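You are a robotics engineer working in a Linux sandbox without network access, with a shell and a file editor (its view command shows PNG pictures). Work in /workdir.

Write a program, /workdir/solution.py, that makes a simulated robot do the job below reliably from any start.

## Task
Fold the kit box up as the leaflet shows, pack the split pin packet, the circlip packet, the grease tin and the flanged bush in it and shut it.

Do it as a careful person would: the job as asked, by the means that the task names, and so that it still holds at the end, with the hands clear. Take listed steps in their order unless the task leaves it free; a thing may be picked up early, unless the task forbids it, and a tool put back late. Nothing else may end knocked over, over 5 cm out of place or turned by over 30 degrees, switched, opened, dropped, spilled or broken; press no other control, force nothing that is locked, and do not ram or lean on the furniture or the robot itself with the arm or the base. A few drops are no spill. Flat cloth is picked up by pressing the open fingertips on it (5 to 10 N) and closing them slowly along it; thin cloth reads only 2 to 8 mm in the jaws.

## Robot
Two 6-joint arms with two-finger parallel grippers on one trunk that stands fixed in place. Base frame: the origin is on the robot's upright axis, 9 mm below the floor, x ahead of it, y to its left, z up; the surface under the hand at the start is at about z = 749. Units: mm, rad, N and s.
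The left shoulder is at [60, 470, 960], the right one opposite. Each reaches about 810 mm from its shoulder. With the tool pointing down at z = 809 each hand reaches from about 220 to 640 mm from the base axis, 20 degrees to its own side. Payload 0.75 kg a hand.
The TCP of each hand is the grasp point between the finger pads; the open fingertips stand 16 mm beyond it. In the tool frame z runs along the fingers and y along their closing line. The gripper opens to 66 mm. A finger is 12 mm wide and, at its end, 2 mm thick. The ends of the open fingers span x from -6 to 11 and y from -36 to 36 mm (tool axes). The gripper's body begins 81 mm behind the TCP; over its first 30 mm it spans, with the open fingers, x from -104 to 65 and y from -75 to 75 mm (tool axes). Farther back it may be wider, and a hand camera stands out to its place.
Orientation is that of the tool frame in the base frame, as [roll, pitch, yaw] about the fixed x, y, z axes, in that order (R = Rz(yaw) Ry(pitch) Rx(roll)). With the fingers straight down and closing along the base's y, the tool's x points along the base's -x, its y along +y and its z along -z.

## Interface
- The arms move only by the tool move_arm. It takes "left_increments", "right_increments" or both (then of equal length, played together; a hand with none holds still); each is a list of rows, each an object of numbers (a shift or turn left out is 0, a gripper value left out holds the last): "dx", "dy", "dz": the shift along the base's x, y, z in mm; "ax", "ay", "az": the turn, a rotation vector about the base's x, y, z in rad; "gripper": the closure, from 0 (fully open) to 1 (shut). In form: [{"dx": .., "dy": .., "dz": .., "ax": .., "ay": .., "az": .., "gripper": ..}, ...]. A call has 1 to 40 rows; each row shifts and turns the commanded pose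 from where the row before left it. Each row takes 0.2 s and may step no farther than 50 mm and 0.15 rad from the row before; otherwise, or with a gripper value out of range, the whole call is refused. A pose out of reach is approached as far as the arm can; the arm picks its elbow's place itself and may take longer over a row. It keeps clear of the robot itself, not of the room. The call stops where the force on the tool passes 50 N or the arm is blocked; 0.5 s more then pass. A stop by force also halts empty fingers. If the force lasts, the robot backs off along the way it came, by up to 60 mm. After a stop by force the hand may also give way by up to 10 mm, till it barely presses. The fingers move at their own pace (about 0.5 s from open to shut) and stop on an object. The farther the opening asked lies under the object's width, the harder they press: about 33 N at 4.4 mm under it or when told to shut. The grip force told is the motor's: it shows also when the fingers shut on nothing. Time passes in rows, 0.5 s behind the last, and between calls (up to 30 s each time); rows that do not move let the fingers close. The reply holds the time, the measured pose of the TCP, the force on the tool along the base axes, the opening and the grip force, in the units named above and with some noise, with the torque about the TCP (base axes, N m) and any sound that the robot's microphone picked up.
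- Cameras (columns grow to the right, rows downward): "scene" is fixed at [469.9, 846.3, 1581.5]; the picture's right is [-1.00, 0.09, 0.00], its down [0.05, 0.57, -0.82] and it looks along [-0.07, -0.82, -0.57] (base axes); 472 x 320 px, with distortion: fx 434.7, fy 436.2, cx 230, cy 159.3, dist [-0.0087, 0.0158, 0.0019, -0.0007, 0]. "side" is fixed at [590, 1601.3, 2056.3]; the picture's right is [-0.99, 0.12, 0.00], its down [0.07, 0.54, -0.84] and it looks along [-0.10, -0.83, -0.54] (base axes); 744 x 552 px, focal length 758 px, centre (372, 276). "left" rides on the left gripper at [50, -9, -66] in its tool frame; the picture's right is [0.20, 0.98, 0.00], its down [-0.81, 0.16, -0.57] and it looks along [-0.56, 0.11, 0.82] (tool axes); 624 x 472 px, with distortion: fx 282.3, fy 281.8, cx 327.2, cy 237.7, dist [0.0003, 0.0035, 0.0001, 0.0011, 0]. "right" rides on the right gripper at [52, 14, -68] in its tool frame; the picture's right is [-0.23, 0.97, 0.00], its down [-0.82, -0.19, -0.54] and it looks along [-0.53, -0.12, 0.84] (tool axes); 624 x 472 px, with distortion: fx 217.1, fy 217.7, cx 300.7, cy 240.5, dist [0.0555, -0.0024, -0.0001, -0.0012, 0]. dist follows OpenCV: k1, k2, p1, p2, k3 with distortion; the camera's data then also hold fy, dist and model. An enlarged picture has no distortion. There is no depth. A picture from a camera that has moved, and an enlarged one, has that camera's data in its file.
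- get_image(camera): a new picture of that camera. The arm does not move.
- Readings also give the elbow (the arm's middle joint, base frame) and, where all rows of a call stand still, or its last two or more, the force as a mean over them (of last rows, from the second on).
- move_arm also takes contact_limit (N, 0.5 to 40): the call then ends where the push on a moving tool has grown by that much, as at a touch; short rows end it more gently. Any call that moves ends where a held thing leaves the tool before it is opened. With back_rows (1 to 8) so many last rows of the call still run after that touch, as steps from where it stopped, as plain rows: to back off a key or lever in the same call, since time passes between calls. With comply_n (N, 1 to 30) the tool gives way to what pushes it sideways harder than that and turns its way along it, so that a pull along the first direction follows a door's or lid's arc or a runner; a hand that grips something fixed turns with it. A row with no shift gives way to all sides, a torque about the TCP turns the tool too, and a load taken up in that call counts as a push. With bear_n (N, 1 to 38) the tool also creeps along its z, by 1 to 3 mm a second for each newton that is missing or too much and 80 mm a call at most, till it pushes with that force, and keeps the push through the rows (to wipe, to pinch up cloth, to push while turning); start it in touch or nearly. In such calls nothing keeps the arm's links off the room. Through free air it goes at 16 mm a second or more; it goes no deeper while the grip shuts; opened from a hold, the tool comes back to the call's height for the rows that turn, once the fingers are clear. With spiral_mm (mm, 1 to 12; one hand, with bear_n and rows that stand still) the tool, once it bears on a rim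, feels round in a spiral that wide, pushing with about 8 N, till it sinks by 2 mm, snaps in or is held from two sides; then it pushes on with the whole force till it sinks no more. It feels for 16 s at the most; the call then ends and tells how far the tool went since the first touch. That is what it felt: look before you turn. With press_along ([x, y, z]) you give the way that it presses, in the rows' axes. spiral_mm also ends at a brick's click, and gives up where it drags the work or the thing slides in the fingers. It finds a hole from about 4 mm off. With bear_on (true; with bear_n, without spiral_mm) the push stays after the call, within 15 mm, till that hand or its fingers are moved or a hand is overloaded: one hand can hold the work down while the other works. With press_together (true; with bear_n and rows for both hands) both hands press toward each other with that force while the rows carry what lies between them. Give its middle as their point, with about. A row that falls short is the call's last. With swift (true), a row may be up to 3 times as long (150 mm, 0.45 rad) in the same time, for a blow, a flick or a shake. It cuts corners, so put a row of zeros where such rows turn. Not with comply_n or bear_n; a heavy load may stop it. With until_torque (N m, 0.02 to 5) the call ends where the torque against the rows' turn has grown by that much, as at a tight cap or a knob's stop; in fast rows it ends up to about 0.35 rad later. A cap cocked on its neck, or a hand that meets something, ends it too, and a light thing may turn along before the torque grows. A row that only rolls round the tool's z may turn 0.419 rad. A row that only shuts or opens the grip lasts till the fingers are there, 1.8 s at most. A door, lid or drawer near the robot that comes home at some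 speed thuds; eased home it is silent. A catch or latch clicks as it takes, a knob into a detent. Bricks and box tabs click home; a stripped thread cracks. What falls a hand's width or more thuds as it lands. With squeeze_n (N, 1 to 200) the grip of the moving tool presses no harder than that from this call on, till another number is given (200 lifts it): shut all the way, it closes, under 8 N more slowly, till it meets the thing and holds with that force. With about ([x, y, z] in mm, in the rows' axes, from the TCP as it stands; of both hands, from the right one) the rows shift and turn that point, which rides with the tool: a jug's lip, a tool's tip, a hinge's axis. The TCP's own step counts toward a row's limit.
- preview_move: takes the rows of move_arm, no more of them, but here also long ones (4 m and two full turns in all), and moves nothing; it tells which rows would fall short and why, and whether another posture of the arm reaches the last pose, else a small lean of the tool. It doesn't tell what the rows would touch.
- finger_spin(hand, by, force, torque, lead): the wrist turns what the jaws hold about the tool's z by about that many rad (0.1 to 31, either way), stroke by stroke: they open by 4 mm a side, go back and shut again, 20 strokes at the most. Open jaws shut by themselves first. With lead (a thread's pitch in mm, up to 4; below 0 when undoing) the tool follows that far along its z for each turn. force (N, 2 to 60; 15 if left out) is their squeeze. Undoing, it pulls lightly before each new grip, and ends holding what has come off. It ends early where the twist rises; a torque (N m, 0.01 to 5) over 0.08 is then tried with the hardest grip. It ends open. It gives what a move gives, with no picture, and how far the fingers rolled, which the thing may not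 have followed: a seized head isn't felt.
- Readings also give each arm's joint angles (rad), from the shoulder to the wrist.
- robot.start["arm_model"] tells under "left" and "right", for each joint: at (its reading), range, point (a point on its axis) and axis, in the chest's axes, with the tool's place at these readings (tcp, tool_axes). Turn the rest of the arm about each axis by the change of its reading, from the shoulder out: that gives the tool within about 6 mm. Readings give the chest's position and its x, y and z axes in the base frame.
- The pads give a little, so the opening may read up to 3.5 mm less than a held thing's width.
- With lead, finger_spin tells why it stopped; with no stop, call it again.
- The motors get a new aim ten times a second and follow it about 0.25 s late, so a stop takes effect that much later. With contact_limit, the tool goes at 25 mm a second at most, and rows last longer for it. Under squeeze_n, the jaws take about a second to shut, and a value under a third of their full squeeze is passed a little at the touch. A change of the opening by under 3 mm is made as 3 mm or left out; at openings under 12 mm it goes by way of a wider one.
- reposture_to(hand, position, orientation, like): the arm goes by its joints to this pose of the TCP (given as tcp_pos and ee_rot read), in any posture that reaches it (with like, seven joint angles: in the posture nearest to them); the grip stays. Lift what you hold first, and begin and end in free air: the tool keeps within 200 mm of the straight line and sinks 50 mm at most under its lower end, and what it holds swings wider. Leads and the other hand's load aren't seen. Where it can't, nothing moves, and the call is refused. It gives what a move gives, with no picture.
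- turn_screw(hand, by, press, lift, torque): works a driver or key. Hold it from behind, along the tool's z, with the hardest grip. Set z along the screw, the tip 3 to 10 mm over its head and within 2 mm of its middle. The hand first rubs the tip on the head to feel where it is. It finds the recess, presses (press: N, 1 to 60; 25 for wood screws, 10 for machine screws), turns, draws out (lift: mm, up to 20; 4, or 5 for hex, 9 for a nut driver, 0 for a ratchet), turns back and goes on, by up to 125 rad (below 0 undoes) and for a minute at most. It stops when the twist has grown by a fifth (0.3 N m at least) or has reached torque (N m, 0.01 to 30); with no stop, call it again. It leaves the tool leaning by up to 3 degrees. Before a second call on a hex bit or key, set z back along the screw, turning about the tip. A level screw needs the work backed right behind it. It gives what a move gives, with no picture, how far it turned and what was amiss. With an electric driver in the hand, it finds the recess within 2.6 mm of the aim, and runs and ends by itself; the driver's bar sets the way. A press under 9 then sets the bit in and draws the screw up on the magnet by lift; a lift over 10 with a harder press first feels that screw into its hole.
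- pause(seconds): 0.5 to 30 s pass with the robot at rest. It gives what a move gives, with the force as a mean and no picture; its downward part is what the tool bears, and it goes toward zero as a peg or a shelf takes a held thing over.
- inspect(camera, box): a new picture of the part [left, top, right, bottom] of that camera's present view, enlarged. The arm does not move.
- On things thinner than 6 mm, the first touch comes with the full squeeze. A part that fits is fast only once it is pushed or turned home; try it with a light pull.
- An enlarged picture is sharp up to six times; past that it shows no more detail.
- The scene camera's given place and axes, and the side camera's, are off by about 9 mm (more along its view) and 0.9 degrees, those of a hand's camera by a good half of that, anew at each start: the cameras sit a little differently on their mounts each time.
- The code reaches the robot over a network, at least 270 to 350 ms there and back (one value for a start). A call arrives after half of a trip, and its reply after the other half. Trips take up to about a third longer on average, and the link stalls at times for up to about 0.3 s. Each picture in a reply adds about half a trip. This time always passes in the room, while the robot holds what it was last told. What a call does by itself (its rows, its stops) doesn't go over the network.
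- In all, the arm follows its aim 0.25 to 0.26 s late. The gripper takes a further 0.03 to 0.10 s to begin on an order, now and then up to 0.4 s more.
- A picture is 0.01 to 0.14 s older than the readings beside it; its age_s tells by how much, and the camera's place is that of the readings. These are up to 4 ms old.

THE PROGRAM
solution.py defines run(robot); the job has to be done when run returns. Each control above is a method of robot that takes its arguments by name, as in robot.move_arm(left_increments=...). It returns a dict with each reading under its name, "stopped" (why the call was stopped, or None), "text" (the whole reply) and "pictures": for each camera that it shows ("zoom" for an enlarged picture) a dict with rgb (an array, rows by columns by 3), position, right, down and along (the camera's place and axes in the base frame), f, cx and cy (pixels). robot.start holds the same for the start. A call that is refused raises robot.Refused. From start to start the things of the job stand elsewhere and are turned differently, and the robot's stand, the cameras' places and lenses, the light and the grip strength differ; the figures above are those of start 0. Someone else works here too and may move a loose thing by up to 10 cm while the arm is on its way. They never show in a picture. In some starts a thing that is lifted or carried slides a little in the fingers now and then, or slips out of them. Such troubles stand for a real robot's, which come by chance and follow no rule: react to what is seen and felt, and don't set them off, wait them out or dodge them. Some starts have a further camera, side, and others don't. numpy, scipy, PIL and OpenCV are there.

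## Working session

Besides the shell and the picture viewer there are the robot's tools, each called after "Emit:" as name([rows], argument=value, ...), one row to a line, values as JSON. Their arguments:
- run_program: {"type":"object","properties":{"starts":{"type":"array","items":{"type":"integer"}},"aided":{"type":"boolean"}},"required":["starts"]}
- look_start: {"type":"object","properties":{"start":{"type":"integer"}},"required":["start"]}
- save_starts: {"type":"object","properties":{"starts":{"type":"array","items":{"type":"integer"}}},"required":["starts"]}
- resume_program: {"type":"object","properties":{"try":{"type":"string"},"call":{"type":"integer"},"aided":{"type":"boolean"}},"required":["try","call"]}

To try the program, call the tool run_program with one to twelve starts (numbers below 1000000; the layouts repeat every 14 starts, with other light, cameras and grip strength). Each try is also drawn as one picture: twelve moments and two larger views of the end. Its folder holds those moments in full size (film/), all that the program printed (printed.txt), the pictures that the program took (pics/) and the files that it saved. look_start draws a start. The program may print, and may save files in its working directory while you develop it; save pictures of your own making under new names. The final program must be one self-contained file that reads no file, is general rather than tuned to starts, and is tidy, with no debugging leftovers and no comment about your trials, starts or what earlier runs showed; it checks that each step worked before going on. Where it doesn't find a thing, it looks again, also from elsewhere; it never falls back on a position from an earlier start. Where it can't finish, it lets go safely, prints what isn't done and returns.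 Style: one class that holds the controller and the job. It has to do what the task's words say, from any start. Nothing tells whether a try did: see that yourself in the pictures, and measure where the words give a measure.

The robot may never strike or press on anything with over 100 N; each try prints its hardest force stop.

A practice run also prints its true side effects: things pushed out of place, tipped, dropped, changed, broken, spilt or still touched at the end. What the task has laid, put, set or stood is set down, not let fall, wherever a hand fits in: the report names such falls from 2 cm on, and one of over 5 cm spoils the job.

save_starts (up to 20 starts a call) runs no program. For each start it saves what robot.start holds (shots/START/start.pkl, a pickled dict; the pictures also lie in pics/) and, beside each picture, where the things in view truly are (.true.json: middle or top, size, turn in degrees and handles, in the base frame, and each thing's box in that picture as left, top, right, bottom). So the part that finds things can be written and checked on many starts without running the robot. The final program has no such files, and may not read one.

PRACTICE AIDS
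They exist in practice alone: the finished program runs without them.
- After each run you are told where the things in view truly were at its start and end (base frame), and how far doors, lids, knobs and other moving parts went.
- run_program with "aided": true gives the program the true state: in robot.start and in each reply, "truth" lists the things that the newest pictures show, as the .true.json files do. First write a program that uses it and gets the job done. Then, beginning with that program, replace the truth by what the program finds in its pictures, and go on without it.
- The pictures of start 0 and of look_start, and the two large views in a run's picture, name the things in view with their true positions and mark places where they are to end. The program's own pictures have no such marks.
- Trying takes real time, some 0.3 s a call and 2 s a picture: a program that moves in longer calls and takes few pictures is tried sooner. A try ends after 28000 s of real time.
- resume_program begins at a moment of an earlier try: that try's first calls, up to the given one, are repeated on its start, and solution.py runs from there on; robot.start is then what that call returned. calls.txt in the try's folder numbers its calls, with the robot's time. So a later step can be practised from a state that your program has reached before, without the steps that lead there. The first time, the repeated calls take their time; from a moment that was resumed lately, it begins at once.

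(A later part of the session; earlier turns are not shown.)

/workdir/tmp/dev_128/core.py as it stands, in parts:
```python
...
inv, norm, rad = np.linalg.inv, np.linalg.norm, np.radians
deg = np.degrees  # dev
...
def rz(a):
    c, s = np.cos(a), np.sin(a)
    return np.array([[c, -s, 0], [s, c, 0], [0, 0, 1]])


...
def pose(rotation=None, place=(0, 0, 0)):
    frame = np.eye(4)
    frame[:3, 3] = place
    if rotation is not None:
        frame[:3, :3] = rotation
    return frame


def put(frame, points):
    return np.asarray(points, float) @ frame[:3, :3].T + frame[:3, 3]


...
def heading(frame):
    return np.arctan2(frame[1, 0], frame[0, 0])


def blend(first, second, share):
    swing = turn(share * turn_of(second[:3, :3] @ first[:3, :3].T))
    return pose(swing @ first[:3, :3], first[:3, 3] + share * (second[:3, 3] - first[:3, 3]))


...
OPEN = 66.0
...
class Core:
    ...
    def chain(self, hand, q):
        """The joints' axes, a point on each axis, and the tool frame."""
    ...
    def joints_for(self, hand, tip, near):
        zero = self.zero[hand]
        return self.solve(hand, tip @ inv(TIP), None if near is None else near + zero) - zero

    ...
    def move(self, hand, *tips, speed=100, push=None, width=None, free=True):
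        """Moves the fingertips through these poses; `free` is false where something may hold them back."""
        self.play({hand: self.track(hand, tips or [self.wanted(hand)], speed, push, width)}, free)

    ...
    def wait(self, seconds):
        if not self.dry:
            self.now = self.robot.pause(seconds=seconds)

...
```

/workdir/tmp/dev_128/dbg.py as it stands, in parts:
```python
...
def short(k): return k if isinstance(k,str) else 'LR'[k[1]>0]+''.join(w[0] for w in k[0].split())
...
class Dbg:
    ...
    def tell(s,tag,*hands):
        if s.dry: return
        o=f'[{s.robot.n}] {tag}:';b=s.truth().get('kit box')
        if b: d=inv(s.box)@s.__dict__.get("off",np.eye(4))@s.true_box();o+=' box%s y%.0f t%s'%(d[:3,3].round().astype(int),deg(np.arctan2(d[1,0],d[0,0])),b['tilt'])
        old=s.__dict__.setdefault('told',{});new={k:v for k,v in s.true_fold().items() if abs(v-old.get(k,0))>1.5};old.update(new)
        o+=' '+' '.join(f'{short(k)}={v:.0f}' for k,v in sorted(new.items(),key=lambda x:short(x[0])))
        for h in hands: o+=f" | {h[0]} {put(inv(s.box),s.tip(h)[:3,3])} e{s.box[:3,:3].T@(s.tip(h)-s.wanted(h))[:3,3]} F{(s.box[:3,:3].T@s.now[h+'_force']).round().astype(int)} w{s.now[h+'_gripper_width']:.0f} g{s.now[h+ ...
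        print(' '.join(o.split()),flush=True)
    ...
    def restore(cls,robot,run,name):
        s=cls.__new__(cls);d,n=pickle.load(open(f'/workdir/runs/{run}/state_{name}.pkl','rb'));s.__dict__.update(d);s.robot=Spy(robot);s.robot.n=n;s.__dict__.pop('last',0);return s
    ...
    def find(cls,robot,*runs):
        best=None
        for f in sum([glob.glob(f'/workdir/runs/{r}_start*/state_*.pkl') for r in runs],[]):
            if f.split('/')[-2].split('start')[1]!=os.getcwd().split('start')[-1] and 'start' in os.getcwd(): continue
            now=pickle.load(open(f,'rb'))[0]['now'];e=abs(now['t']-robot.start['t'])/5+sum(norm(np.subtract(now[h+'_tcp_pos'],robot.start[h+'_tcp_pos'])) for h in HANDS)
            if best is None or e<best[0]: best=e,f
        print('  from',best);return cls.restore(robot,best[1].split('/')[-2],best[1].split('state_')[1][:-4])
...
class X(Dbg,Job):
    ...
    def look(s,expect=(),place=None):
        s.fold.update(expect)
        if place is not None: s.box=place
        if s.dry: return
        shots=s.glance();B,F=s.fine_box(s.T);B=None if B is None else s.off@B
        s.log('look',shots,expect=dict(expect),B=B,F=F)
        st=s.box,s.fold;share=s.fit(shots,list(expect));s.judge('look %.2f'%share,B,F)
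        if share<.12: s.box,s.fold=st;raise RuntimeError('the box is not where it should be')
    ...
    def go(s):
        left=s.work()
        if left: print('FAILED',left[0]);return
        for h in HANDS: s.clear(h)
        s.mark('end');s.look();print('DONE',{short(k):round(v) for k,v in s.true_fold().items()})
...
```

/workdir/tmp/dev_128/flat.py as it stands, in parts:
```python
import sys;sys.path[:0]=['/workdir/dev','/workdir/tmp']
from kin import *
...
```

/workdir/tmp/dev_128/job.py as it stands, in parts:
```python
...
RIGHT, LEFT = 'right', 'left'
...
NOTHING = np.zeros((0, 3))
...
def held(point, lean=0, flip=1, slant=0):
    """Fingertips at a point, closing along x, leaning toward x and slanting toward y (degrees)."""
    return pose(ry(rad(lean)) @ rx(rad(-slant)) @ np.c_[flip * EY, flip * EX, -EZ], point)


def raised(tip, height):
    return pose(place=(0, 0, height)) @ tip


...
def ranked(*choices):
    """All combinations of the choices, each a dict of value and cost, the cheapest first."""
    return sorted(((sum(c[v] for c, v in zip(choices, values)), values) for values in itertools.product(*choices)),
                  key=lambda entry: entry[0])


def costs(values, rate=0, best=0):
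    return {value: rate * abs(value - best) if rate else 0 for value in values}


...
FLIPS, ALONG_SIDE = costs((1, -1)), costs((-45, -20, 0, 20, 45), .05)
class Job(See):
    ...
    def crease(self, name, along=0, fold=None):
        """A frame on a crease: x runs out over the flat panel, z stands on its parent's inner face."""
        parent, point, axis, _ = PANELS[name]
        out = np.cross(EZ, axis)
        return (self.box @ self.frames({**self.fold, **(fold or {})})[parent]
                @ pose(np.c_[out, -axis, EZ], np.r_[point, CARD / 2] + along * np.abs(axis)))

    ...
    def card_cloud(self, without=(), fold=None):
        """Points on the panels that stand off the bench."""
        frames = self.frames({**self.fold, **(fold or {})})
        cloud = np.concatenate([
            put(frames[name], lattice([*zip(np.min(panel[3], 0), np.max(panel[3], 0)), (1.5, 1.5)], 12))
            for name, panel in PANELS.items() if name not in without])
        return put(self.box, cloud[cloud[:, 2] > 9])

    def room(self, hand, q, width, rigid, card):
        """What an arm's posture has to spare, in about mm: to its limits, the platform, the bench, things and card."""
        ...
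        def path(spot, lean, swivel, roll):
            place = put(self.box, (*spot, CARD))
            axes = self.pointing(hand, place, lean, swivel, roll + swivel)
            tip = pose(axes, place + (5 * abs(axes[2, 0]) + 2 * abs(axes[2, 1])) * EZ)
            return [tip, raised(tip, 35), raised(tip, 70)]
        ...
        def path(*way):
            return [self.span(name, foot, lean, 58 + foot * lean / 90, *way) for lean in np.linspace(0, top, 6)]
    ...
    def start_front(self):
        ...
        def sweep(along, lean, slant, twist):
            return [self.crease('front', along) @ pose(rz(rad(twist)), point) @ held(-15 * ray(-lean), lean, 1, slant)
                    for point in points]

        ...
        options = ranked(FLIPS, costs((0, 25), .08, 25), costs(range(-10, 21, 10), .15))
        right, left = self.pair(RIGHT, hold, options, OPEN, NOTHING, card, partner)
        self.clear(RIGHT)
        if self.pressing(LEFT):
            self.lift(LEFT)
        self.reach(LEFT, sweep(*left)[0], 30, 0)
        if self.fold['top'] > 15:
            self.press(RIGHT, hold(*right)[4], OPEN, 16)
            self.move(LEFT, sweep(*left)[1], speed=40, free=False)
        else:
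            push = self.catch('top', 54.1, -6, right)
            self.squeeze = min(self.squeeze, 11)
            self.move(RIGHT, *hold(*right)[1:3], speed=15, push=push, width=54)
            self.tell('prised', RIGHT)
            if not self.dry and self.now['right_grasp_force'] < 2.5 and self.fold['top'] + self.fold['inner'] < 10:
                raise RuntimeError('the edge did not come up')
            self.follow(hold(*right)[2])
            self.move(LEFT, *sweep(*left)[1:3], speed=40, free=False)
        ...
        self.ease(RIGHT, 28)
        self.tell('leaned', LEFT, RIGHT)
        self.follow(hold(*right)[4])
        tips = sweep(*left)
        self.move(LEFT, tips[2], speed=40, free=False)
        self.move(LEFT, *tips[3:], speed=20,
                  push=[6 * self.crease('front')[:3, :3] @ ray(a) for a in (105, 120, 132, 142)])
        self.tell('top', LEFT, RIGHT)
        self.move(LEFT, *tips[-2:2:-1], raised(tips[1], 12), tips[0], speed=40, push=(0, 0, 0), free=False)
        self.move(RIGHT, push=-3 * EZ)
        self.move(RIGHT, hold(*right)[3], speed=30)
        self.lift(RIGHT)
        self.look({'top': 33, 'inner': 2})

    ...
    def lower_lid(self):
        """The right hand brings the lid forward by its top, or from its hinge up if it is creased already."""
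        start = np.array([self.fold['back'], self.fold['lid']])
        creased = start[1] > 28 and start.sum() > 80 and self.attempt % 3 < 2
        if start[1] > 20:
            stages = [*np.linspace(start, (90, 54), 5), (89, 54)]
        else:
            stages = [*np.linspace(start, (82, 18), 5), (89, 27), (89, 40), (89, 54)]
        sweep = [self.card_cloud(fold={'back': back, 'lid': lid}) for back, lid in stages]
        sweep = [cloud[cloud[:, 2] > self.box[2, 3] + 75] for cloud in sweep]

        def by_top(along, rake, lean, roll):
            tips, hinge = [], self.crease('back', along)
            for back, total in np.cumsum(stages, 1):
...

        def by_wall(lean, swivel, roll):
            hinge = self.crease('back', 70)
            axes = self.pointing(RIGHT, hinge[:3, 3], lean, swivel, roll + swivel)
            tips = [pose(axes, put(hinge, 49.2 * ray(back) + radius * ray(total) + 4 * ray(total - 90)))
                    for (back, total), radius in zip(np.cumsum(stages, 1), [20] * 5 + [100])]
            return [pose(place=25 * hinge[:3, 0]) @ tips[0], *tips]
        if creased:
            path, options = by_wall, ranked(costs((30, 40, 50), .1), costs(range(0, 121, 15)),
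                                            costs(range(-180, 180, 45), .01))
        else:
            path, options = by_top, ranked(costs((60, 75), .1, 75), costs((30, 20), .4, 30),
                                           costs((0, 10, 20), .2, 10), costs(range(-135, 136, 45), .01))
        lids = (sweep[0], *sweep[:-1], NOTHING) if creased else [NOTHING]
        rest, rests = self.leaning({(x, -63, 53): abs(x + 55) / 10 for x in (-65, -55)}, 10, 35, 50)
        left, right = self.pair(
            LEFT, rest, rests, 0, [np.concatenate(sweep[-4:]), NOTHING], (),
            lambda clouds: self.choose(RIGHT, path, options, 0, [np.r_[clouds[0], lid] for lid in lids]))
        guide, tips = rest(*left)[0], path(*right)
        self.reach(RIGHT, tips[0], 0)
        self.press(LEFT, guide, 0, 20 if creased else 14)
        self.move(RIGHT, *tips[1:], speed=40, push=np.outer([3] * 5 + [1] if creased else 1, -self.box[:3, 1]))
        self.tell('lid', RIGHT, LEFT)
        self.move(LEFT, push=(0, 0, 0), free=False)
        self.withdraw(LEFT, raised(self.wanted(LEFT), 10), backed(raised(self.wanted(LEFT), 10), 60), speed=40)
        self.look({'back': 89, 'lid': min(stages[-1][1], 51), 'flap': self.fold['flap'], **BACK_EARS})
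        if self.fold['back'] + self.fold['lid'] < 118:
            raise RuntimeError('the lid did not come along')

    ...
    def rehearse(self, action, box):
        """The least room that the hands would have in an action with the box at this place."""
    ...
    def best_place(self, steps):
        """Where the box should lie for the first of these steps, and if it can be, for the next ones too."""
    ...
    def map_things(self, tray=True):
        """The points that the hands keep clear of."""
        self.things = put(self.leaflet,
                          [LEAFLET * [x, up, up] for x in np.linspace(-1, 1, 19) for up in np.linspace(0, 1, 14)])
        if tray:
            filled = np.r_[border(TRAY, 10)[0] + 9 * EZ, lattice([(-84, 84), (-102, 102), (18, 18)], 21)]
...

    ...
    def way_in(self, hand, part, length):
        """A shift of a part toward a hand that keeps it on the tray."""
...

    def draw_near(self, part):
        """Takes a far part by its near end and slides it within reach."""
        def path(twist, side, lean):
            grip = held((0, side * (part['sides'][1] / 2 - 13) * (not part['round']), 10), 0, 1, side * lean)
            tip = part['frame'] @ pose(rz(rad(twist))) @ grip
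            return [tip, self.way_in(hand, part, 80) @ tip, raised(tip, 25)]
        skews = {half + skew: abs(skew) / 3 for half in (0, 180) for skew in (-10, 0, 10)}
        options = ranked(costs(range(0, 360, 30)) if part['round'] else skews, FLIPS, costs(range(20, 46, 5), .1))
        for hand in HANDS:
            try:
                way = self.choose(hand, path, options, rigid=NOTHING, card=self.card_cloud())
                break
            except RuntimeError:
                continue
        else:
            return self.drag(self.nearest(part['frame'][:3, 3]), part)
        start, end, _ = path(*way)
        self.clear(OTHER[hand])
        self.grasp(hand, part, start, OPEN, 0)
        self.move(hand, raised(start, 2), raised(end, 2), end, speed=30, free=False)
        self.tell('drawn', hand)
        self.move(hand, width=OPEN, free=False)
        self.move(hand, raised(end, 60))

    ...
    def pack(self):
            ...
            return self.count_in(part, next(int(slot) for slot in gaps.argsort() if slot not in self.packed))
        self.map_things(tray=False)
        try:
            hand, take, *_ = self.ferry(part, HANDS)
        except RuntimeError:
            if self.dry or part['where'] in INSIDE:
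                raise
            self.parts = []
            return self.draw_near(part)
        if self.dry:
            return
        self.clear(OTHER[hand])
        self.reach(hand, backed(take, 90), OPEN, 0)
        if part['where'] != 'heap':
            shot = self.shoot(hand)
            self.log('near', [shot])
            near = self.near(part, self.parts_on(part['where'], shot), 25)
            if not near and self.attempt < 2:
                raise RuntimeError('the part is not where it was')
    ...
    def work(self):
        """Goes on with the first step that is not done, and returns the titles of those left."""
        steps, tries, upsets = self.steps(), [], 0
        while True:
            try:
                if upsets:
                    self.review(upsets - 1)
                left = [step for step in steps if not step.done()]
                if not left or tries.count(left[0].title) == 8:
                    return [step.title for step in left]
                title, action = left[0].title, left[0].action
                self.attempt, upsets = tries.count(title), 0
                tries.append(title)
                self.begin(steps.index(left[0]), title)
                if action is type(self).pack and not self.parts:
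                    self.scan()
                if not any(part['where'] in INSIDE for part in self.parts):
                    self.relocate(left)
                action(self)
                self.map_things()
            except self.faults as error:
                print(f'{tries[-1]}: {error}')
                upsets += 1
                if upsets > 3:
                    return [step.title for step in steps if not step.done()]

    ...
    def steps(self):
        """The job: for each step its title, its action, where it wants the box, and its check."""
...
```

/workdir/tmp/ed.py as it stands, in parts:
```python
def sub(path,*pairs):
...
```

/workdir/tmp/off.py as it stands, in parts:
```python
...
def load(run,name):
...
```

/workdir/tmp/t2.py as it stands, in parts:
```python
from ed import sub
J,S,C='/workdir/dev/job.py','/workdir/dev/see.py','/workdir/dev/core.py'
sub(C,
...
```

```bash
cd /workdir; cat tmp/ed.py; cat > /tmp/e1.py <<'E'
import sys;sys.path.insert(0,'/workdir/tmp')
from ed import sub
sub('/workdir/dev/job.py',
('''        creased = start[1] > 28 and start.sum() > 80 and self.attempt % 3 < 2
        if start[1] > 20:
'''),
'''        creased, rise = start[1] > 20 and self.attempt % 3 < 2, max(100 - start.sum(), 0)
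        if creased:
            stages = [start, start + rise / 2, *np.linspace(start + (rise, 0), (90, start[1]), 3), (89, start[1]),
                      (89, 54)]
        elif start[1] > 20:
''',
'''        def by_wall(lean, swivel, roll):
            hinge = self.crease('back', 70)
''','''        def by_wall(along, lean, swivel, roll):
            hinge = self.crease('back', along)
''',
'''[20] * 5 + [100])]''','''(118, 118, 20, 20, 20, 100, 100))]''',
'''            path, options = by_wall, ranked(costs((30, 40, 50), .1), costs(range(0, 121, 15)),
                                            costs(range(-180, 180, 45), .01))
''','''            path, options = by_wall, ranked(costs((-30, 20, 70), .08, -30), costs((30, 40, 50), .1),
                                            costs(range(0, 121, 15)), costs(range(-180, 180, 45), .01))
''',
'''        lids = (sweep[0], *sweep[:-1], NOTHING) if creased else [NOTHING]
''','''        lids = [lid - 12 * self.box[:3, 1] for lid in ([NOTHING] * 2 + sweep[1:-1]) * creased + [NOTHING]]
''',
'''np.outer([3] * 5 + [1] if creased else 1, -self.box[:3, 1]))''','''
                  push=np.outer((1, 1, 3, 3, 3, 2, 1) if creased else 1, -self.box[:3, 1]))''',
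'''speed=40, push=
''','''speed=40,
''',
'''        if self.fold['back'] + self.fold['lid'] < 118:
''','''        if self.fold['back'] < 76 or self.fold['back'] + self.fold['lid'] < 118:
''',
'''creased, rise = start[1] > 20 and self.attempt % 3 < 2,''','''creased, rise = bool(start[1] > 20 and self.attempt % 3 < 2),''',
'''tries.count(left[0].title) == 8''','''tries.count(left[0].title) == 14''')
E
python /tmp/e1.py; grep -n "def lower_lid" -A52 dev/job.py; cat tmp/ev.py | head -40
```

```text
def sub(path,*pairs):
    t=open(path).read()
    for a,b in zip(pairs[::2],pairs[1::2]):
        if isinstance(a,tuple):
            i=t.index(a[0]);j=t.index(a[1],i+1);t=t[:i]+b+t[j:]
        else:
            assert t.count(a)==1,(t.count(a),a);t=t.replace(a,b)
    open(path,'w').write(t)
793:    def lower_lid(self):
794-        """The right hand brings the lid forward by its top, or from its hinge up if it is creased already."""
795-        start = np.array([self.fold['back'], self.fold['lid']])
796-        creased, rise = bool(start[1] > 20 and self.attempt % 3 < 2), max(100 - start.sum(), 0)
797-        if creased:
798-            stages = [start, start + rise / 2, *np.linspace(start + (rise, 0), (90, start[1]), 3), (89, start[1]),
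799-                      (89, 54)]
800-        elif start[1] > 20:
801-            stages = [*np.linspace(start, (90, 54), 5), (89, 54)]
802-        else:
803-            stages = [*np.linspace(start, (82, 18), 5), (89, 27), (89, 40), (89, 54)]
804-        sweep = [self.card_cloud(fold={'back': back, 'lid': lid}) for back, lid in stages]
805-        sweep = [cloud[cloud[:, 2] > self.box[2, 3] + 75] for cloud in sweep]
806-
807-        def by_top(along, rake, lean, roll):
808-            tips, hinge = [], self.crease('back', along)
809-            for back, total in np.cumsum(stages, 1):
810-                tilt, normal = np.interp(total, (45, 100), (rake, 0)), ray(total - 90)
811-                point = 133.5 * ray(total) + 15 * ray(-tilt) - 25 * ray(90 - tilt)
812-                point += max(1.5 + 5 * normal[0] - point @ normal, 0) * normal
813-                tips.append(pose(turn(rad(tilt) * hinge[:3, 1]) @ self.pointing(RIGHT, hinge[:3, 3], lean, 0, roll),
814-                                 put(hinge, 49.2 * ray(back) + point)))
815-            return [pose(place=25 * hinge[:3, 0]) @ tips[0], *tips]
816-
817-        def by_wall(along, lean, swivel, roll):
818-            hinge = self.crease('back', along)
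819-            axes = self.pointing(RIGHT, hinge[:3, 3], lean, swivel, roll + swivel)
820-            tips = [pose(axes, put(hinge, 49.2 * ray(back) + radius * ray(total) + 4 * ray(total - 90)))
821-                    for (back, total), radius in zip(np.cumsum(stages, 1), (118, 118, 20, 20, 20, 100, 100))]
822-            return [pose(place=25 * hinge[:3, 0]) @ tips[0], *tips]
823-        if creased:
824-            path, options = by_wall, ranked(costs((-30, 20, 70), .08, -30), costs((30, 40, 50), .1),
825-                                            costs(range(0, 121, 15)), costs(range(-180, 180, 45), .01))
826-        else:
827-            path, options = by_top, ranked(costs((60, 75), .1, 75), costs((30, 20), .4, 30),
828-                                           costs((0, 10, 20), .2, 10), costs(range(-135, 136, 45), .01))
829-        lids = [lid - 12 * self.box[:3, 1] for lid in ([NOTHING] * 2 + sweep[1:-1]) * creased + [NOTHING]]
830-        rest, rests = self.leaning({(x, -63, 53): abs(x + 55) / 10 for x in (-65, -55)}, 10, 35, 50)
831-        left, right = self.pair(
832-            LEFT, rest, rests, 0, [np.concatenate(sweep[-4:]), NOTHING], (),
833-            lambda clouds: self.choose(RIGHT, path, options, 0, [np.r_[clouds[0], lid] for lid in lids]))
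834-        guide, tips = rest(*left)[0], path(*right)
835-        self.reach(RIGHT, tips[0], 0)
836-        self.press(LEFT, guide, 0, 20 if creased else 14)
837-        self.move(RIGHT, *tips[1:], speed=40,
838-                  push=np.outer((1, 1, 3, 3, 3, 2, 1) if creased else 1, -self.box[:3, 1]))
839-        self.tell('lid', RIGHT, LEFT)
840-        self.move(LEFT, push=(0, 0, 0), free=False)
841-        self.withdraw(LEFT, raised(self.wanted(LEFT), 10), backed(raised(self.wanted(LEFT), 10), 60), speed=40)
842-        self.look({'back': 89, 'lid': min(stages[-1][1], 51), 'flap': self.fold['flap'], **BACK_EARS})
843-        if self.fold['back'] < 76 or self.fold['back'] + self.fold['lid'] < 118:
844-            raise RuntimeError('the lid did not come along')
845-
import os;os.environ['OMP_NUM_THREADS']=os.environ['OPENBLAS_NUM_THREADS']='1'
from lk import *
from multiprocessing import Pool
cv2.setNumThreads(1)
def prep(f):
    s,d=loadlog(f)
    if os.environ.get('NOSIDE'): d['shots']=[x for x in d['shots'] if x['name']!='side']
    for x in d['shots']:
        if x['name'] not in HANDS and '/075' in f:
            L=put(inv(x['pose']),PLATFORM);L[:,2]=np.maximum(L[:,2],3);cv2.fillConvexPoly(x['free'],cv2.convexHull(np.clip(s.pixels(x,L),-2e4,2e4).astype('i4')),0)
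    return s,d
def one(f):
    s,d=prep(f);t=time.time();g=dict(s.fold);share,doubt=s.fit(d['shots'],list(d['expect']));t=time.time()-t
    e=None if d['B'] is None else s.apart(d['B'],s.box)
    return f,share,e,{k:(s.fold[k],v,g[k],k in d['expect'],doubt[k]) for k,v in d['F'].items()},t
if __name__=='__main__':
    fs=sys.argv[1:];LIM=float(os.environ.get('LIM',6))
    with Pool(2) as p: R=p.map(one,fs,1)
    n=0
    for f,share,e,F,t in R:
        bad=[f"{short(k)}{'*'*c} {a:.0f}/{v:.0f}(g{g:.0f})" for k,(a,v,g,c,db) in F.items() if abs(a-v)>LIM];n+=len(bad)
        if bad or (e or 0)>3: print(f.split('start')[1].replace('/log_',' ')[:-9],'%.2f'%share,'e%.0f'%(e or 0),*bad)
    print('bad',n,'of',sum(len(r[3]) for r in R),'time %.1f'%np.mean([r[4] for r in R]),'share',np.percentile([r[1] for r in R],[5,50]).round(2),'pose',np.percentile([r[2] for r in R if r[2]],[50,90]))
```

```bash
cd /workdir; cat > tmp/k3.py <<'E'
import sys;sys.path[:0]=['/workdir/dev']
from dbg import *
class Refused(Exception): pass
class Rb: start={};Refused=RuntimeError
s=X.restore(Rb,'128_start331','631');s.faults=(RuntimeError,)
print({short(k):round(v) for k,v in s.fold.items()},s.box[:2,3],deg(heading(s.box)))
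part=s.parts[0];print(part, put(inv(s.box),part['frame'][:3,3]))
s.map_things(tray=False)
hand='right'
def path(twist, side, lean):
    grip = held((0, side * (part['sides'][1] / 2 - 13) * (not part['round']), 10), 0, 1, side * lean)
    tip = part['frame'] @ pose(rz(rad(twist))) @ grip
    return [tip, s.way_in(hand, part, 80) @ tip, raised(tip, 25)]
a,b,_=path(0,-1,45);card=s.card_cloud()
for t in np.linspace(0,1,9):
    T=blend(a,b,t);q=s.joints_for(hand,T,None)
    print(put(inv(s.box),T[:3,3]),q,[round(s.room(hand,q,OPEN,(),c)) for c in((),card)],round(s.room(hand,q,OPEN,card,())))
print(inv(s.box)@a)
print(put(inv(s.box),s.chain(hand,q+s.zero[hand])[1]))
for n in (625,678):
  print({short(k):v for k,v in pickle.load(open(f'runs/128_start331/log_0{n}_look.pkl','rb'))['F'].items()})
E
python tmp/k3.py; ls runs/128_start331/pics | awk -F_ '$1>620 && $1<682' | tr '\n' ' '; sed -n 631,672p runs/128_start331/calls.txt | tr '\n' ';'
```

```text
{'front': 90, 'top': 86, 'inner': 94, 'back': 40, 'lid': 0, 'flap': 41, 'Rs': 89, 'Rfe': 90, 'Rbe': 78, 'Rw': 99, 'Ls': 89, 'Lfe': 90, 'Lbe': 76, 'Lw': 103} [ 337.3 -106. ] -145.8489777818101
{'frame': array([[  0.6,   0.8,   0. , 612.3],
       [ -0.8,   0.6,   0. ,  46.3],
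       [  0. ,   0. ,   1. , 747.2],
       [  0. ,   0. ,   0. ,   1. ]]), 'sides': array([45.7, 73.5]), 'whole': np.True_, 'hue': np.float32(-0.023472812), 'round': False, 'where': 'tray'} [-313.1   28.3    3.5]
[-289.4   29.    13.5] [ 0.8  1.2  0.8 -0.3  0.4 -2.8] [0, 0] -6
[-279.4   29.4   13.5] [ 0.8  1.1  0.9 -0.3  0.4 -2.7] [3, -1] -12
[-269.4   29.8   13.5] [ 0.8  1.1  1.  -0.3  0.3 -2.6] [6, -8] -19
[-259.4   30.3   13.5] [ 0.8  1.   1.1 -0.4  0.3 -2.6] [7, -15] -26
[-249.4   30.7   13.5] [ 0.8  1.   1.1 -0.5  0.3 -2.5] [7, -20] -31
[-239.4   31.1   13.5] [ 0.8  1.   1.2 -0.6  0.2 -2.4] [5, -20] -31
[-229.4   31.6   13.5] [ 0.8  0.9  1.3 -0.7  0.2 -2.3] [3, -13] -24
[-219.4   32.    13.5] [ 0.8  0.9  1.3 -0.8  0.2 -2.2] [2, -6] -17
[-209.5   32.4   13.5] [ 0.8  0.9  1.4 -1.   0.2 -2. ] [1, 1] -10
[[  -0.7   -0.    -0.7 -289.4]
 [  -0.     1.    -0.    29. ]
 [   0.7    0.    -0.7   13.5]
 [   0.     0.     0.     1. ]]
[[433.9 145.7 216.3]
 [433.9 145.7 216.3]
 [169.1  86.5 357.5]
 [-53.9  36.6 163.1]
 [-53.9  36.6 163.1]
 [-53.9  36.6 163.1]]
{'Ls': 89.2, 'Lfe': 89.6, 'top': 87.6, 'inner': 91.6, 'front': 89.4, 'Lbe': 85.1, 'back': 39.6, 'Rfe': 89.6, 'Rbe': 85.1, 'Rs': 89.2}
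{'top': 87.5, 'inner': 91.6, 'front': 89.4, 'Rfe': 89.6, 'Lfe': 89.6, 'Rs': 89.9, 'Ls': 91.6, 'Rbe': 85.4, 'Lbe': 87.8, 'back': 35.1}
623_right.json 623_right.png 633_zoom.json 633_zoom.png 634_zoom.json 634_zoom.png 635_right.json 635_right.png 641_left.json 641_left.png 651_zoom.json 651_zoom.png 652_zoom.json 652_zoom.png 653_left.json 653_left.png 654_right.json 654_right.png 661_left.json 661_left.png 672_right.json 672_right.png 631 1390.7 s get_image;632 1401.8 s move_arm;633 1407.1 s move_arm;634 1409.5 s move_arm;635 1410.8 s move_arm;636 1412.0 s move_arm;637 1413.0 s move_arm;638 1415.3 s move_arm;639 1418.4 s move_arm;640 1420.3 s pause;641 1424.5 s move_arm;642 1426.2 s move_arm;643 1428.3 s move_arm;644 1436.5 s move_arm;645 1438.0 s move_arm;646 1439.2 s move_arm;647 1440.4 s move_arm;648 1441.5 s move_arm;649 1444.8 s move_arm;650 1446.3 s move_arm;651 1447.4 s move_arm;652 1447.9 s get_image;653 1452.9 s move_arm;654 1454.4 s move_arm;655 1455.5 s move_arm;656 1456.5 s move_arm;657 1457.6 s move_arm;658 1461.6 s move_arm;659 1463.3 s move_arm;660 1464.3 s move_arm;661 1465.5 s move_arm;662 1466.6 s move_arm;663 1467.0 s get_image;664 1470.3 s move_arm;665 1472.6 s move_arm;666 1473.7 s move_arm;667 1474.8 s move_arm;668 1475.9 s move_arm;669 1478.2 s move_arm;670 1480.3 s move_arm;671 1482.2 s pause;672 1484.0 s move_arm;
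```

```bash
cd /workdir; cat > /tmp/e2.py <<'E'
import sys;sys.path.insert(0,'/workdir/tmp')
from ed import sub
sub('/workdir/dev/job.py',
'''        def path(twist, side, lean):
            grip = held((0, side * (part''','''        def path(twist, side, lean, length):
            grip = held((0, side * (part''',
'''            return [tip, self.way_in(hand, part, 80) @ tip, raised(tip, 25)]''',
'''            return [*(self.way_in(hand, part, way) @ tip for way in np.linspace(0, length, 6)), raised(tip, 25)]''',
'''else skews, FLIPS, costs(range(20, 46, 5), .1))''','''else skews, FLIPS, costs(range(20, 46, 5), .1),
                         costs((80, 45), .1, 80))''',
'''        start, end, _ = path(*way)''','''        start, *_, end, _ = path(*way)''',
'''            return self.draw_near(part)
''','''            self.draw_near(part)
            return self.look()
''')
E
python /tmp/e2.py; cat > tmp/k3.py <<'E'
import sys;sys.path[:0]=['/workdir/dev']
from dbg import *
import time
class Refused(Exception): pass
class Rb: start={};Refused=RuntimeError
s=X.restore(Rb,'128_start331','631');s.faults=(RuntimeError,);s.loud=1
s.map_things(tray=False)
print(s.rehearse(lambda j:j.draw_near(s.parts[0]),s.box))
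for run,n in(('128_start335','802'),('128_start335','889'),('128_start335','1239')):
    s=X.restore(Rb,run,n);s.faults=(RuntimeError,);s.attempt=0;t=time.time()
    T=s.best_place(s.steps()[-1:]);print(T[:2,3],deg(heading(T)),s.tried,time.time()-t);s.loud=1;print(s.rehearse(X.shut,T))
E
python tmp/k3.py
```

```text
   choose r (190, 1, 45, 45) -2
-1.5837975693399393
[ 338. -236.] -130.0 [-99, (4, 5)] 6.144123315811157
   choose l ((-65, -63, 53), 60, 20, 90) 10
   choose r (-30, 30, 105, -90) 5
   choose l ((-55, -63, 53), 50, 20, 90) 7
   choose r (-30, 30, 105, -90) 5
   choose l ((-55, -63, 53), 50, 10, 90) 3
   choose r (-30, 30, 105, -90) 5
   choose l ((-55, -63, 53), 60, 10, 90) 5
   choose r (-30, 30, 105, -90) 5
   choose l ((-55, -63, 53), 60, 20, 90) 5
   choose r (-30, 30, 105, -90) 5
   choose l ((-65, -63, 53), 50, 20, 90) 4
   choose r (-30, 30, 105, -90) 5
   choose l (-60, 45, 0) 12
   choose r (1,) 18
   choose r (70, 0, -90) 14
5.446941625686147
[ 338. -236.] -135.0 [-99, (3, 5)] 6.006342649459839
   choose l ((-65, -63, 53), 60, 20, 90) 12
   choose r (-30, 30, 105, 90) 5
   choose l ((-55, -63, 53), 60, 20, 90) 11
   choose r (-30, 30, 105, 90) 5
   choose l ((-55, -63, 53), 50, 20, 90) 5
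   choose r (-30, 30, 105, 90) 5
   choose l ((-65, -63, 53), 50, 20, 90) 6
   choose r (-30, 30, 105, 90) 5
   choose l ((-55, -63, 53), 60, 10, 90) 5
   choose r (-30, 30, 105, 90) 5
   choose l ((-65, -63, 53), 60, 10, 90) 5
   choose r (-30, 30, 105, 90) 5
   choose l (-40, 50, 0) 12
   choose r (1,) 18
   choose r (70, 10, 90) 16
5.287967658330629
[ 336.7 -238.2] -140.93588202772594 [4, (1, 2), (4, 0), (6, 3)] 20.31567883491516
   choose l ((-55, -63, 53), 65, 10, 90) 3
   choose r (-30, 30, 90, -45) 2
   choose l ((-65, -63, 53), 65, 10, 90) 3
   choose r (-30, 30, 90, -45) 2
   choose l ((-55, -63, 53), 60, 10, 90) 1
   choose r (-30, 30, 90, -45) 2
   choose l ((-55, -63, 53), 60, 20, 90) 2
   choose r (-30, 30, 90, -45) 2
   choose l ((-65, -63, 53), 60, 10, 90) 1
   choose r (-30, 30, 90, -45) 2
   choose l ((-65, -63, 53), 65, 20, 90) 3
   choose r (-30, 30, 90, -45) 2
   choose l (-60, 45, 0) 11
   choose r (1,) 18
   choose r (70, 10, 135) 16
2.4855594936086085
```

```bash
cd /workdir; cat > tmp/drv_go.py <<'E'
import sys,os;sys.path[:0]=['/workdir/dev']
from dbg import *
import __main__
if not hasattr(__main__,'Refused'): __main__.Refused=RuntimeError
@guarded
def run(robot):
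    s=X.find(robot,'128');s.now=robot.start;s.faults=(RuntimeError,ValueError,cv2.error,robot.Refused)
    s.most=3;s.told={}
    s.go()
E
cp tmp/drv_go.py solution.py
```

```text
(no output)
```

Emit:
resume_program(try="128_start335", call=802, aided=true)

```text
start 335: the program ran to its end; ended at 2042 s after 141 calls; force stops 2, the hardest at 50 N; side effects: none; picture: runs/129_start335/film.png
truly, at the start (base frame, mm): kit box middle [362.0, -285.0, 732.0], turned -101.0 degrees; split pin packet middle [444.0, 26.0, 744.0], turned -66.0 degrees; kit box inside top [364.0, -285.0, 733.0], turned -101.0 degrees; circlip packet middle [462.0, -73.0, 743.0], turned 149.0 degrees; grease tin middle [371.0, 33.0, 743.0], turned -152.0 degrees; flanged bush middle [349.0, -57.0, 743.0], turned -143.0 degrees; service kit tray middle [405.0, -4.0, 737.0], turned -95.0 degrees; kit box left front ear middle [292.0, -142.0, 732.0], turned to -0.0 degrees (shut 90.0, open 0.0); kit box left side middle [387.0, -161.0, 732.0], turned to 0.0 degrees (shut 90.0, open 0.0); kit box back wall middle [457.0, -304.0, 732.0], turned to -0.0 degrees (shut 90.0, open 0.0); kit box front wall middle [268.0, -265.0, 732.0], turned to -0.0 degrees (shut 90.0, open 0.0); kit box wall top middle [241.0, -260.0, 732.0], turned to -0.0 degrees (shut 90.0, open 0.0); kit box left back ear middle [481.0, -180.0, 732.0], turned to 0.0 degrees (shut 90.0, open 0.0); kit box inner wall middle [214.0, -254.0, 732.0], turned to -0.0 degrees (shut 90.0, open 0.0); kit box right side middle [337.0, -408.0, 732.0], turned to 0.0 degrees (shut 90.0, open 0.0); kit box right back ear middle [431.0, -427.0, 732.0], turned to 0.0 degrees (shut 90.0, open 0.0)
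truly, at the end (base frame, mm): kit box middle [330.0, -233.0, 732.0], turned -129.0 degrees; split pin packet middle [367.0, -200.0, 743.0], turned -39.0 degrees; kit box inside top [332.0, -235.0, 733.0], turned -129.0 degrees; circlip packet middle [297.0, -282.0, 742.0], turned -43.0 degrees; grease tin middle [312.0, -221.0, 742.0], turned -51.0 degrees; flanged bush middle [353.0, -258.0, 742.0], turned 95.0 degrees; kit box right back ear middle [337.0, -334.0, 755.0], turned to 89.5 degrees (shut 90.0, open 0.0); kit box lid middle [336.0, -238.0, 782.0], turned to 91.7 degrees (shut 90.0, open 0.0); kit box right lid wing middle [274.0, -309.0, 763.0], turned to 98.0 degrees (shut 90.0, open 0.0); kit box back wall middle [387.0, -279.0, 756.0], turned to 87.4 degrees (shut 90.0, open 0.0); kit box right side middle [267.0, -312.0, 756.0], turned to 91.5 degrees (shut 90.0, open 0.0); kit box wall top middle [277.0, -190.0, 781.0], turned to 86.4 degrees (shut 90.0, open 0.0); kit box left back ear middle [430.0, -219.0, 755.0], turned to 89.5 degrees (shut 90.0, open 0.0); kit box right front ear middle [232.0, -246.0, 755.0], turned to 89.6 degrees (shut 90.0, open 0.0); kit box lid flap middle [283.0, -196.0, 762.0], turned to 87.8 degrees (shut 90.0, open 0.0); kit box inner wall middle [280.0, -193.0, 757.0], turned to 92.8 degrees (shut 90.0, open 0.0)
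truly, parts that move: kit box left front ear turns from 90 (shut) to 0 (open) degrees: -0 at the start, -17 to 135.7 on the way, 89.6 at the end; kit box left side turns from 90 (shut) to 0 (open) degrees: 0 at the start, 0 to 143.8 on the way, 91.5 at the end; kit box back wall turns from 90 (shut) to 0 (open) degrees: -0 at the start, -0.7 to 90.5 on the way, 87.4 at the end; kit box front wall turns from 90 (shut) to 0 (open) degrees: -0 at the start, -0.1 to 91.6 on the way, 89.4 at the end; kit box wall top turns from 90 (shut) to 0 (open) degrees: -0 at the start, -0.1 to 86.4 on the way, 86.4 at the end; kit box left back ear turns from 90 (shut) to 0 (open) degrees: 0 at the start, -17.3 to 137.5 on the way, 89.5 at the end; kit box inner wall turns from 90 (shut) to 0 (open) degrees: -0 at the start, -0.1 to 112.9 on the way, 92.8 at the end; kit box right side turns from 90 (shut) to 0 (open) degrees: 0 at the start, 0 to 143.1 on the way, 91.5 at the end
shut the lid: a move was stopped in row 4 (left hand): the force on the tool passed its limit at 50 N
DONE {'Rbe': 90, 'lid': 92, 'Rw': 98, 'back': 87, 'Rs': 92, 'top': 86, 'Lbe': 90, 'Rfe': 90, 'flap': 88, 'inner': 93}
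```

```bash
cd /workdir; cut -c1-220 runs/129_start335/full.txt
```

```text
  from (np.float64(0.46637033051569865), '/workdir/runs/128_start335/state_802.pkl')
STEP 17 shut the lid t=1725 call 802
   move to [ 338. -236.] -130 [-99, (4, 5)]
   choose r ('front', -40, 1, -30) 18
[807] carried: box[-5 40 0] y-9 t0 Lbe=81 Lfe=90 Ls=89 Rfe=90 Rs=89 back=23 front=90 inner=97 top=84 | r [-53.8 -21.8 29.2] e[-1.2 -1.7 -0.3] F[ 4 -1 0] w9 g20
[812] look 0.56: box[0 0 0] y-0 t0
   choose l ((-65, -63, 53), 60, 20, 90) 10
   choose r (-30, 30, 105, -90) 5
   choose l ((-55, -63, 53), 50, 20, 90) 6
   choose r (-30, 30, 105, -90) 5
   choose l ((-55, -63, 53), 60, 10, 90) 5
   choose r (-30, 30, 105, -90) 5
   choose l ((-55, -63, 53), 50, 10, 90) 3
   choose r (-30, 30, 105, -90) 5
   choose l ((-55, -63, 53), 60, 20, 90) 5
   choose r (-30, 30, 105, -90) 5
   choose l ((-65, -63, 53), 60, 10, 90) 6
   choose r (-30, 30, 105, -90) 5
[825] lid: box[0 0 0] y-0 t0 Lbe=98 Ls=92 Lw=108 back=72 flap=41 inner=95 lid=59 | r [-33.2 16.9 129.5] e[-3.2 22. 15.5] F[ 5 11 29] w0 g25 | l [-66.4 -55.3 50.1] e[-2.5 -2.2 -3.6] F[-1 -1 22] w0 g6
[831] look 0.41 BAD lid 38/60 BAD flap 61/41 BAD back 97/83: box[-1 0 0] y-0 t0 Lbe=100 Lw=106 back=83
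   choose l (-40, 50, 0) 8
shut the lid: a move was stopped in row 4 (left hand): the force on the tool passed its limit at 50 N
[848] look 0.36 BAD flap 66/41 BAD lid 31/53 BAD back 96/79: box[-1 0 0] y-0 t0 Lbe=89 Lw=100 Rw=99 back=79 lid=53
   choose r (0, 0) 18
[862] review: box[-1 -2 0] y-0 t0 Rbe=88 Rs=92 back=48 lid=37
STEP 17 shut the lid t=1857 call 862
   choose l ((-65, -63, 53), 60, 20, 90) 11
   choose r (-30, 30, 105, 90) 5
   choose l ((-55, -63, 53), 50, 20, 90) 7
   choose r (-30, 30, 105, 90) 5
   choose l ((-55, -63, 53), 50, 10, 90) 3
   choose r (-30, 30, 105, 90) 5
   choose l ((-55, -63, 53), 60, 10, 90) 5
   choose r (-30, 30, 105, 90) 5
   choose l ((-55, -63, 53), 60, 20, 90) 6
   choose r (-30, 30, 105, 90) 5
   choose l ((-65, -63, 53), 50, 20, 90) 4
   choose r (-30, 30, 105, 90) 5
[873] lid: box[-1 -2 0] y-0 t0 back=85 inner=93 lid=59 top=86 | r [-30.7 -9.9 115. ] e[-0.7 -4.8 1. ] F[1 0 3] w0 g25 | l [-64.8 -56.2 49.7] e[-0.8 -3.2 -4. ] F[ 1 2 20] w0 g26
[879] look 0.51: box[0 1 0] y-1 t0
   choose l (-60, 40, 10) 15
[886] tuck: box[0 1 0] y-1 t0 flap=51 lid=62 | l [-62.4 -46.1 129.1] e[-2.4 -1.7 -4. ] F[0 1 2] w46 g0
   choose r (1,) 18
[894] stop: box[0 1 0] y-1 t0 back=88 lid=59 | r [-55.7 84. -0.3] e[ 4.3 3. -0.8] F[ 3 0 22] w66 g0 | l [-61.5 -46.6 128.6] e[-1.5 -2.1 -4.4] F[1 0 1] w46 g0
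[895] tuck: box[ 0 -2 0] y-1 t0 flap=76 lid=61 | l [-61.2 -45.4 112.1] e[-1.2 -3.1 -4.6] F[-2 -7 2] w40 g0
[896] tuck: box[ 0 -2 0] y-1 t0 flap=90 lid=64 | l [-62.5 -44. 100. ] e[-2.5 -0. -2.3] F[ 3 -3 3] w35 g1
[897] tuck: box[ 0 -2 0] y-1 t0 flap=104 lid=67 | l [-73.1 -41.3 90. ] e[-13.1 4. 0.8] F[ 2 -3 3] w30 g2
[898] tuck: box[ 0 -2 0] y-1 t0 flap=94 lid=82 | l [-75.1 -48.6 60.3] e[-15.1 -0.4 -7.2] F[-1 -7 2] w31 g1
[899] eased: box[ 0 -4 0] y0 t0 flap=92 | l [-66. -53. 62.5] e[-6. -2.8 -4.9] F[ 2 5 -1] w33 g0
[900] left: box[ 0 -4 0] y0 t0 | l [-65.8 -53.1 62.5] e[-5.8 -2.9 -4.9] F[ 2 4 -1] w33 g0
   choose r (70, 0, -135) 17
[905] over: box[ 0 -4 0] y0 t0 | r [ 71.9 -36.4 74.6] e[ 1.9 -1.4 -0.4] F[-1 0 0] w0 g25 | l [-65.6 -53.2 62.5] e[-5.6 -3. -4.9] F[ 3 5 -2] w33 g0
[907] gone: box[-1 -6 0] y1 t0 | r [ 71.7 -36.5 74.4] e[ 1.7 -1.5 -0.6] F[0 1 2] w0 g26
[908] shut: box[-1 -6 0] y1 t0 flap=88 lid=92 | r [ 71.3 -37. 53.5] e[ 1.3 -2. 0. ] F[0 0 4] w0 g26
[910] shut: box[-1 -6 0] y1 t0 | r [ 71.4 -37. 53.3] e[ 1.4 -2. -0.2] F[-1 0 2] w0 g26
[922] look 0.53: box[ 0 -1 0] y-0 t0
   choose r (0, 0) 18
[938] review: box[-1 -1 0] y-0 t0
MARK end 940
[943] look 0.55 BAD flap 60/88: box[-1 -2 0] y-0 t0
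DONE {'Rbe': 90, 'lid': 92, 'Rw': 98, 'back': 87, 'Rs': 92, 'top': 86, 'Lbe': 90, 'Rfe': 90, 'flap': 88, 'inner': 93}
```

```bash
cd /workdir; cat > /tmp/e3.py <<'E'
import sys;sys.path.insert(0,'/workdir/tmp')
from ed import sub
sub('/workdir/dev/job.py',
'''(118, 118, 20, 20, 20, 100, 100)''','''(118, 118, 20, 20, 20, 70, 80)''',
'''        self.move(RIGHT, *tips[1:], speed=40,
                  push=np.outer((1, 1, 3, 3, 3, 2, 1) if creased else 1, -self.box[:3, 1]))
        self.tell('lid', RIGHT, LEFT)
''','''        if creased:
            self.move(RIGHT, *tips[1:6], speed=40, push=np.outer((1, 1, 3, 4, 5), -self.box[:3, 1]))
            self.wait(5)
            self.tell('wall', RIGHT, LEFT)
        self.move(RIGHT, *tips[6 if creased else 1:], speed=40, push=-self.box[:3, 1])
        self.tell('lid', RIGHT, LEFT)
        if norm((self.tip(RIGHT) - tips[-1])[:3, 3]) > 14:
            raise RuntimeError('the lid has jammed')
''')
E
python /tmp/e3.py
```

```text
(no output)
```

Emit:
resume_program(try="128_start335", call=802, aided=true)

```text
start 335: the program ran to its end; ended at 2097 s after 164 calls; force stops 0; side effects: none; picture: runs/130_start335/film.png
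truly, at the start (base frame, mm): kit box middle [362.0, -285.0, 732.0], turned -101.0 degrees; split pin packet middle [444.0, 26.0, 744.0], turned -66.0 degrees; kit box inside top [364.0, -285.0, 733.0], turned -101.0 degrees; circlip packet middle [462.0, -73.0, 743.0], turned 149.0 degrees; grease tin middle [371.0, 33.0, 743.0], turned -152.0 degrees; flanged bush middle [349.0, -57.0, 743.0], turned -143.0 degrees; service kit tray middle [405.0, -4.0, 737.0], turned -95.0 degrees; kit box left front ear middle [292.0, -142.0, 732.0], turned to -0.0 degrees (shut 90.0, open 0.0); kit box left side middle [387.0, -161.0, 732.0], turned to 0.0 degrees (shut 90.0, open 0.0); kit box back wall middle [457.0, -304.0, 732.0], turned to -0.0 degrees (shut 90.0, open 0.0); kit box front wall middle [268.0, -265.0, 732.0], turned to -0.0 degrees (shut 90.0, open 0.0); kit box wall top middle [241.0, -260.0, 732.0], turned to -0.0 degrees (shut 90.0, open 0.0); kit box left back ear middle [481.0, -180.0, 732.0], turned to 0.0 degrees (shut 90.0, open 0.0); kit box inner wall middle [214.0, -254.0, 732.0], turned to -0.0 degrees (shut 90.0, open 0.0); kit box right side middle [337.0, -408.0, 732.0], turned to 0.0 degrees (shut 90.0, open 0.0); kit box right back ear middle [431.0, -427.0, 732.0], turned to 0.0 degrees (shut 90.0, open 0.0)
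truly, at the end (base frame, mm): kit box middle [325.0, -234.0, 732.0], turned -130.0 degrees; split pin packet middle [353.0, -190.0, 743.0], turned -30.0 degrees; kit box inside top [327.0, -235.0, 733.0], turned -130.0 degrees; circlip packet middle [287.0, -278.0, 742.0], turned -50.0 degrees; grease tin middle [309.0, -221.0, 742.0], turned -51.0 degrees; flanged bush middle [350.0, -259.0, 742.0], turned 95.0 degrees; kit box lid flap middle [362.0, -265.0, 912.0], turned to 22.6 degrees (shut 90.0, open 0.0); kit box lid middle [387.0, -287.0, 834.0], turned to 55.5 degrees (shut 90.0, open 0.0); kit box right lid wing middle [312.0, -347.0, 831.0], turned to 99.2 degrees (shut 90.0, open 0.0); kit box left lid wing middle [434.0, -204.0, 831.0], turned to 100.5 degrees (shut 90.0, open 0.0); kit box right back ear middle [330.0, -335.0, 755.0], turned to 88.4 degrees (shut 90.0, open 0.0); kit box wall top middle [273.0, -190.0, 781.0], turned to 87.4 degrees (shut 90.0, open 0.0); kit box back wall middle [391.0, -291.0, 751.0], turned to 52.3 degrees (shut 90.0, open 0.0); kit box right side middle [260.0, -311.0, 756.0], turned to 91.6 degrees (shut 90.0, open 0.0); kit box left back ear middle [425.0, -223.0, 755.0], turned to 88.4 degrees (shut 90.0, open 0.0); kit box inner wall middle [276.0, -192.0, 757.0], turned to 91.8 degrees (shut 90.0, open 0.0)
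truly, parts that move: kit box left front ear turns from 90 (shut) to 0 (open) degrees: -0 at the start, -0 to -0 on the way, -0 at the end; kit box left side turns from 90 (shut) to 0 (open) degrees: 0 at the start, 0 to 91.6 on the way, 91.6 at the end; kit box back wall turns from 90 (shut) to 0 (open) degrees: -0 at the start, -0 to 90.5 on the way, 52.3 at the end; kit box front wall turns from 90 (shut) to 0 (open) degrees: -0 at the start, -0 to 90.5 on the way, 89.4 at the end; kit box wall top turns from 90 (shut) to 0 (open) degrees: -0 at the start, -0 to 87.4 on the way, 87.4 at the end; kit box left back ear turns from 90 (shut) to 0 (open) degrees: 0 at the start, 0 to 144.2 on the way, 88.4 at the end; kit box inner wall turns from 90 (shut) to 0 (open) degrees: -0 at the start, -0 to 97.1 on the way, 91.8 at the end; kit box right side turns from 90 (shut) to 0 (open) degrees: 0 at the start, 0 to 91.6 on the way, 91.6 at the end
shut the lid: the lid has jammed
shut the lid: the lid has jammed
ERROR SystemError('enough') [('run', 9), ('go', 129), ('work', 1470), ('begin', 127)]
```

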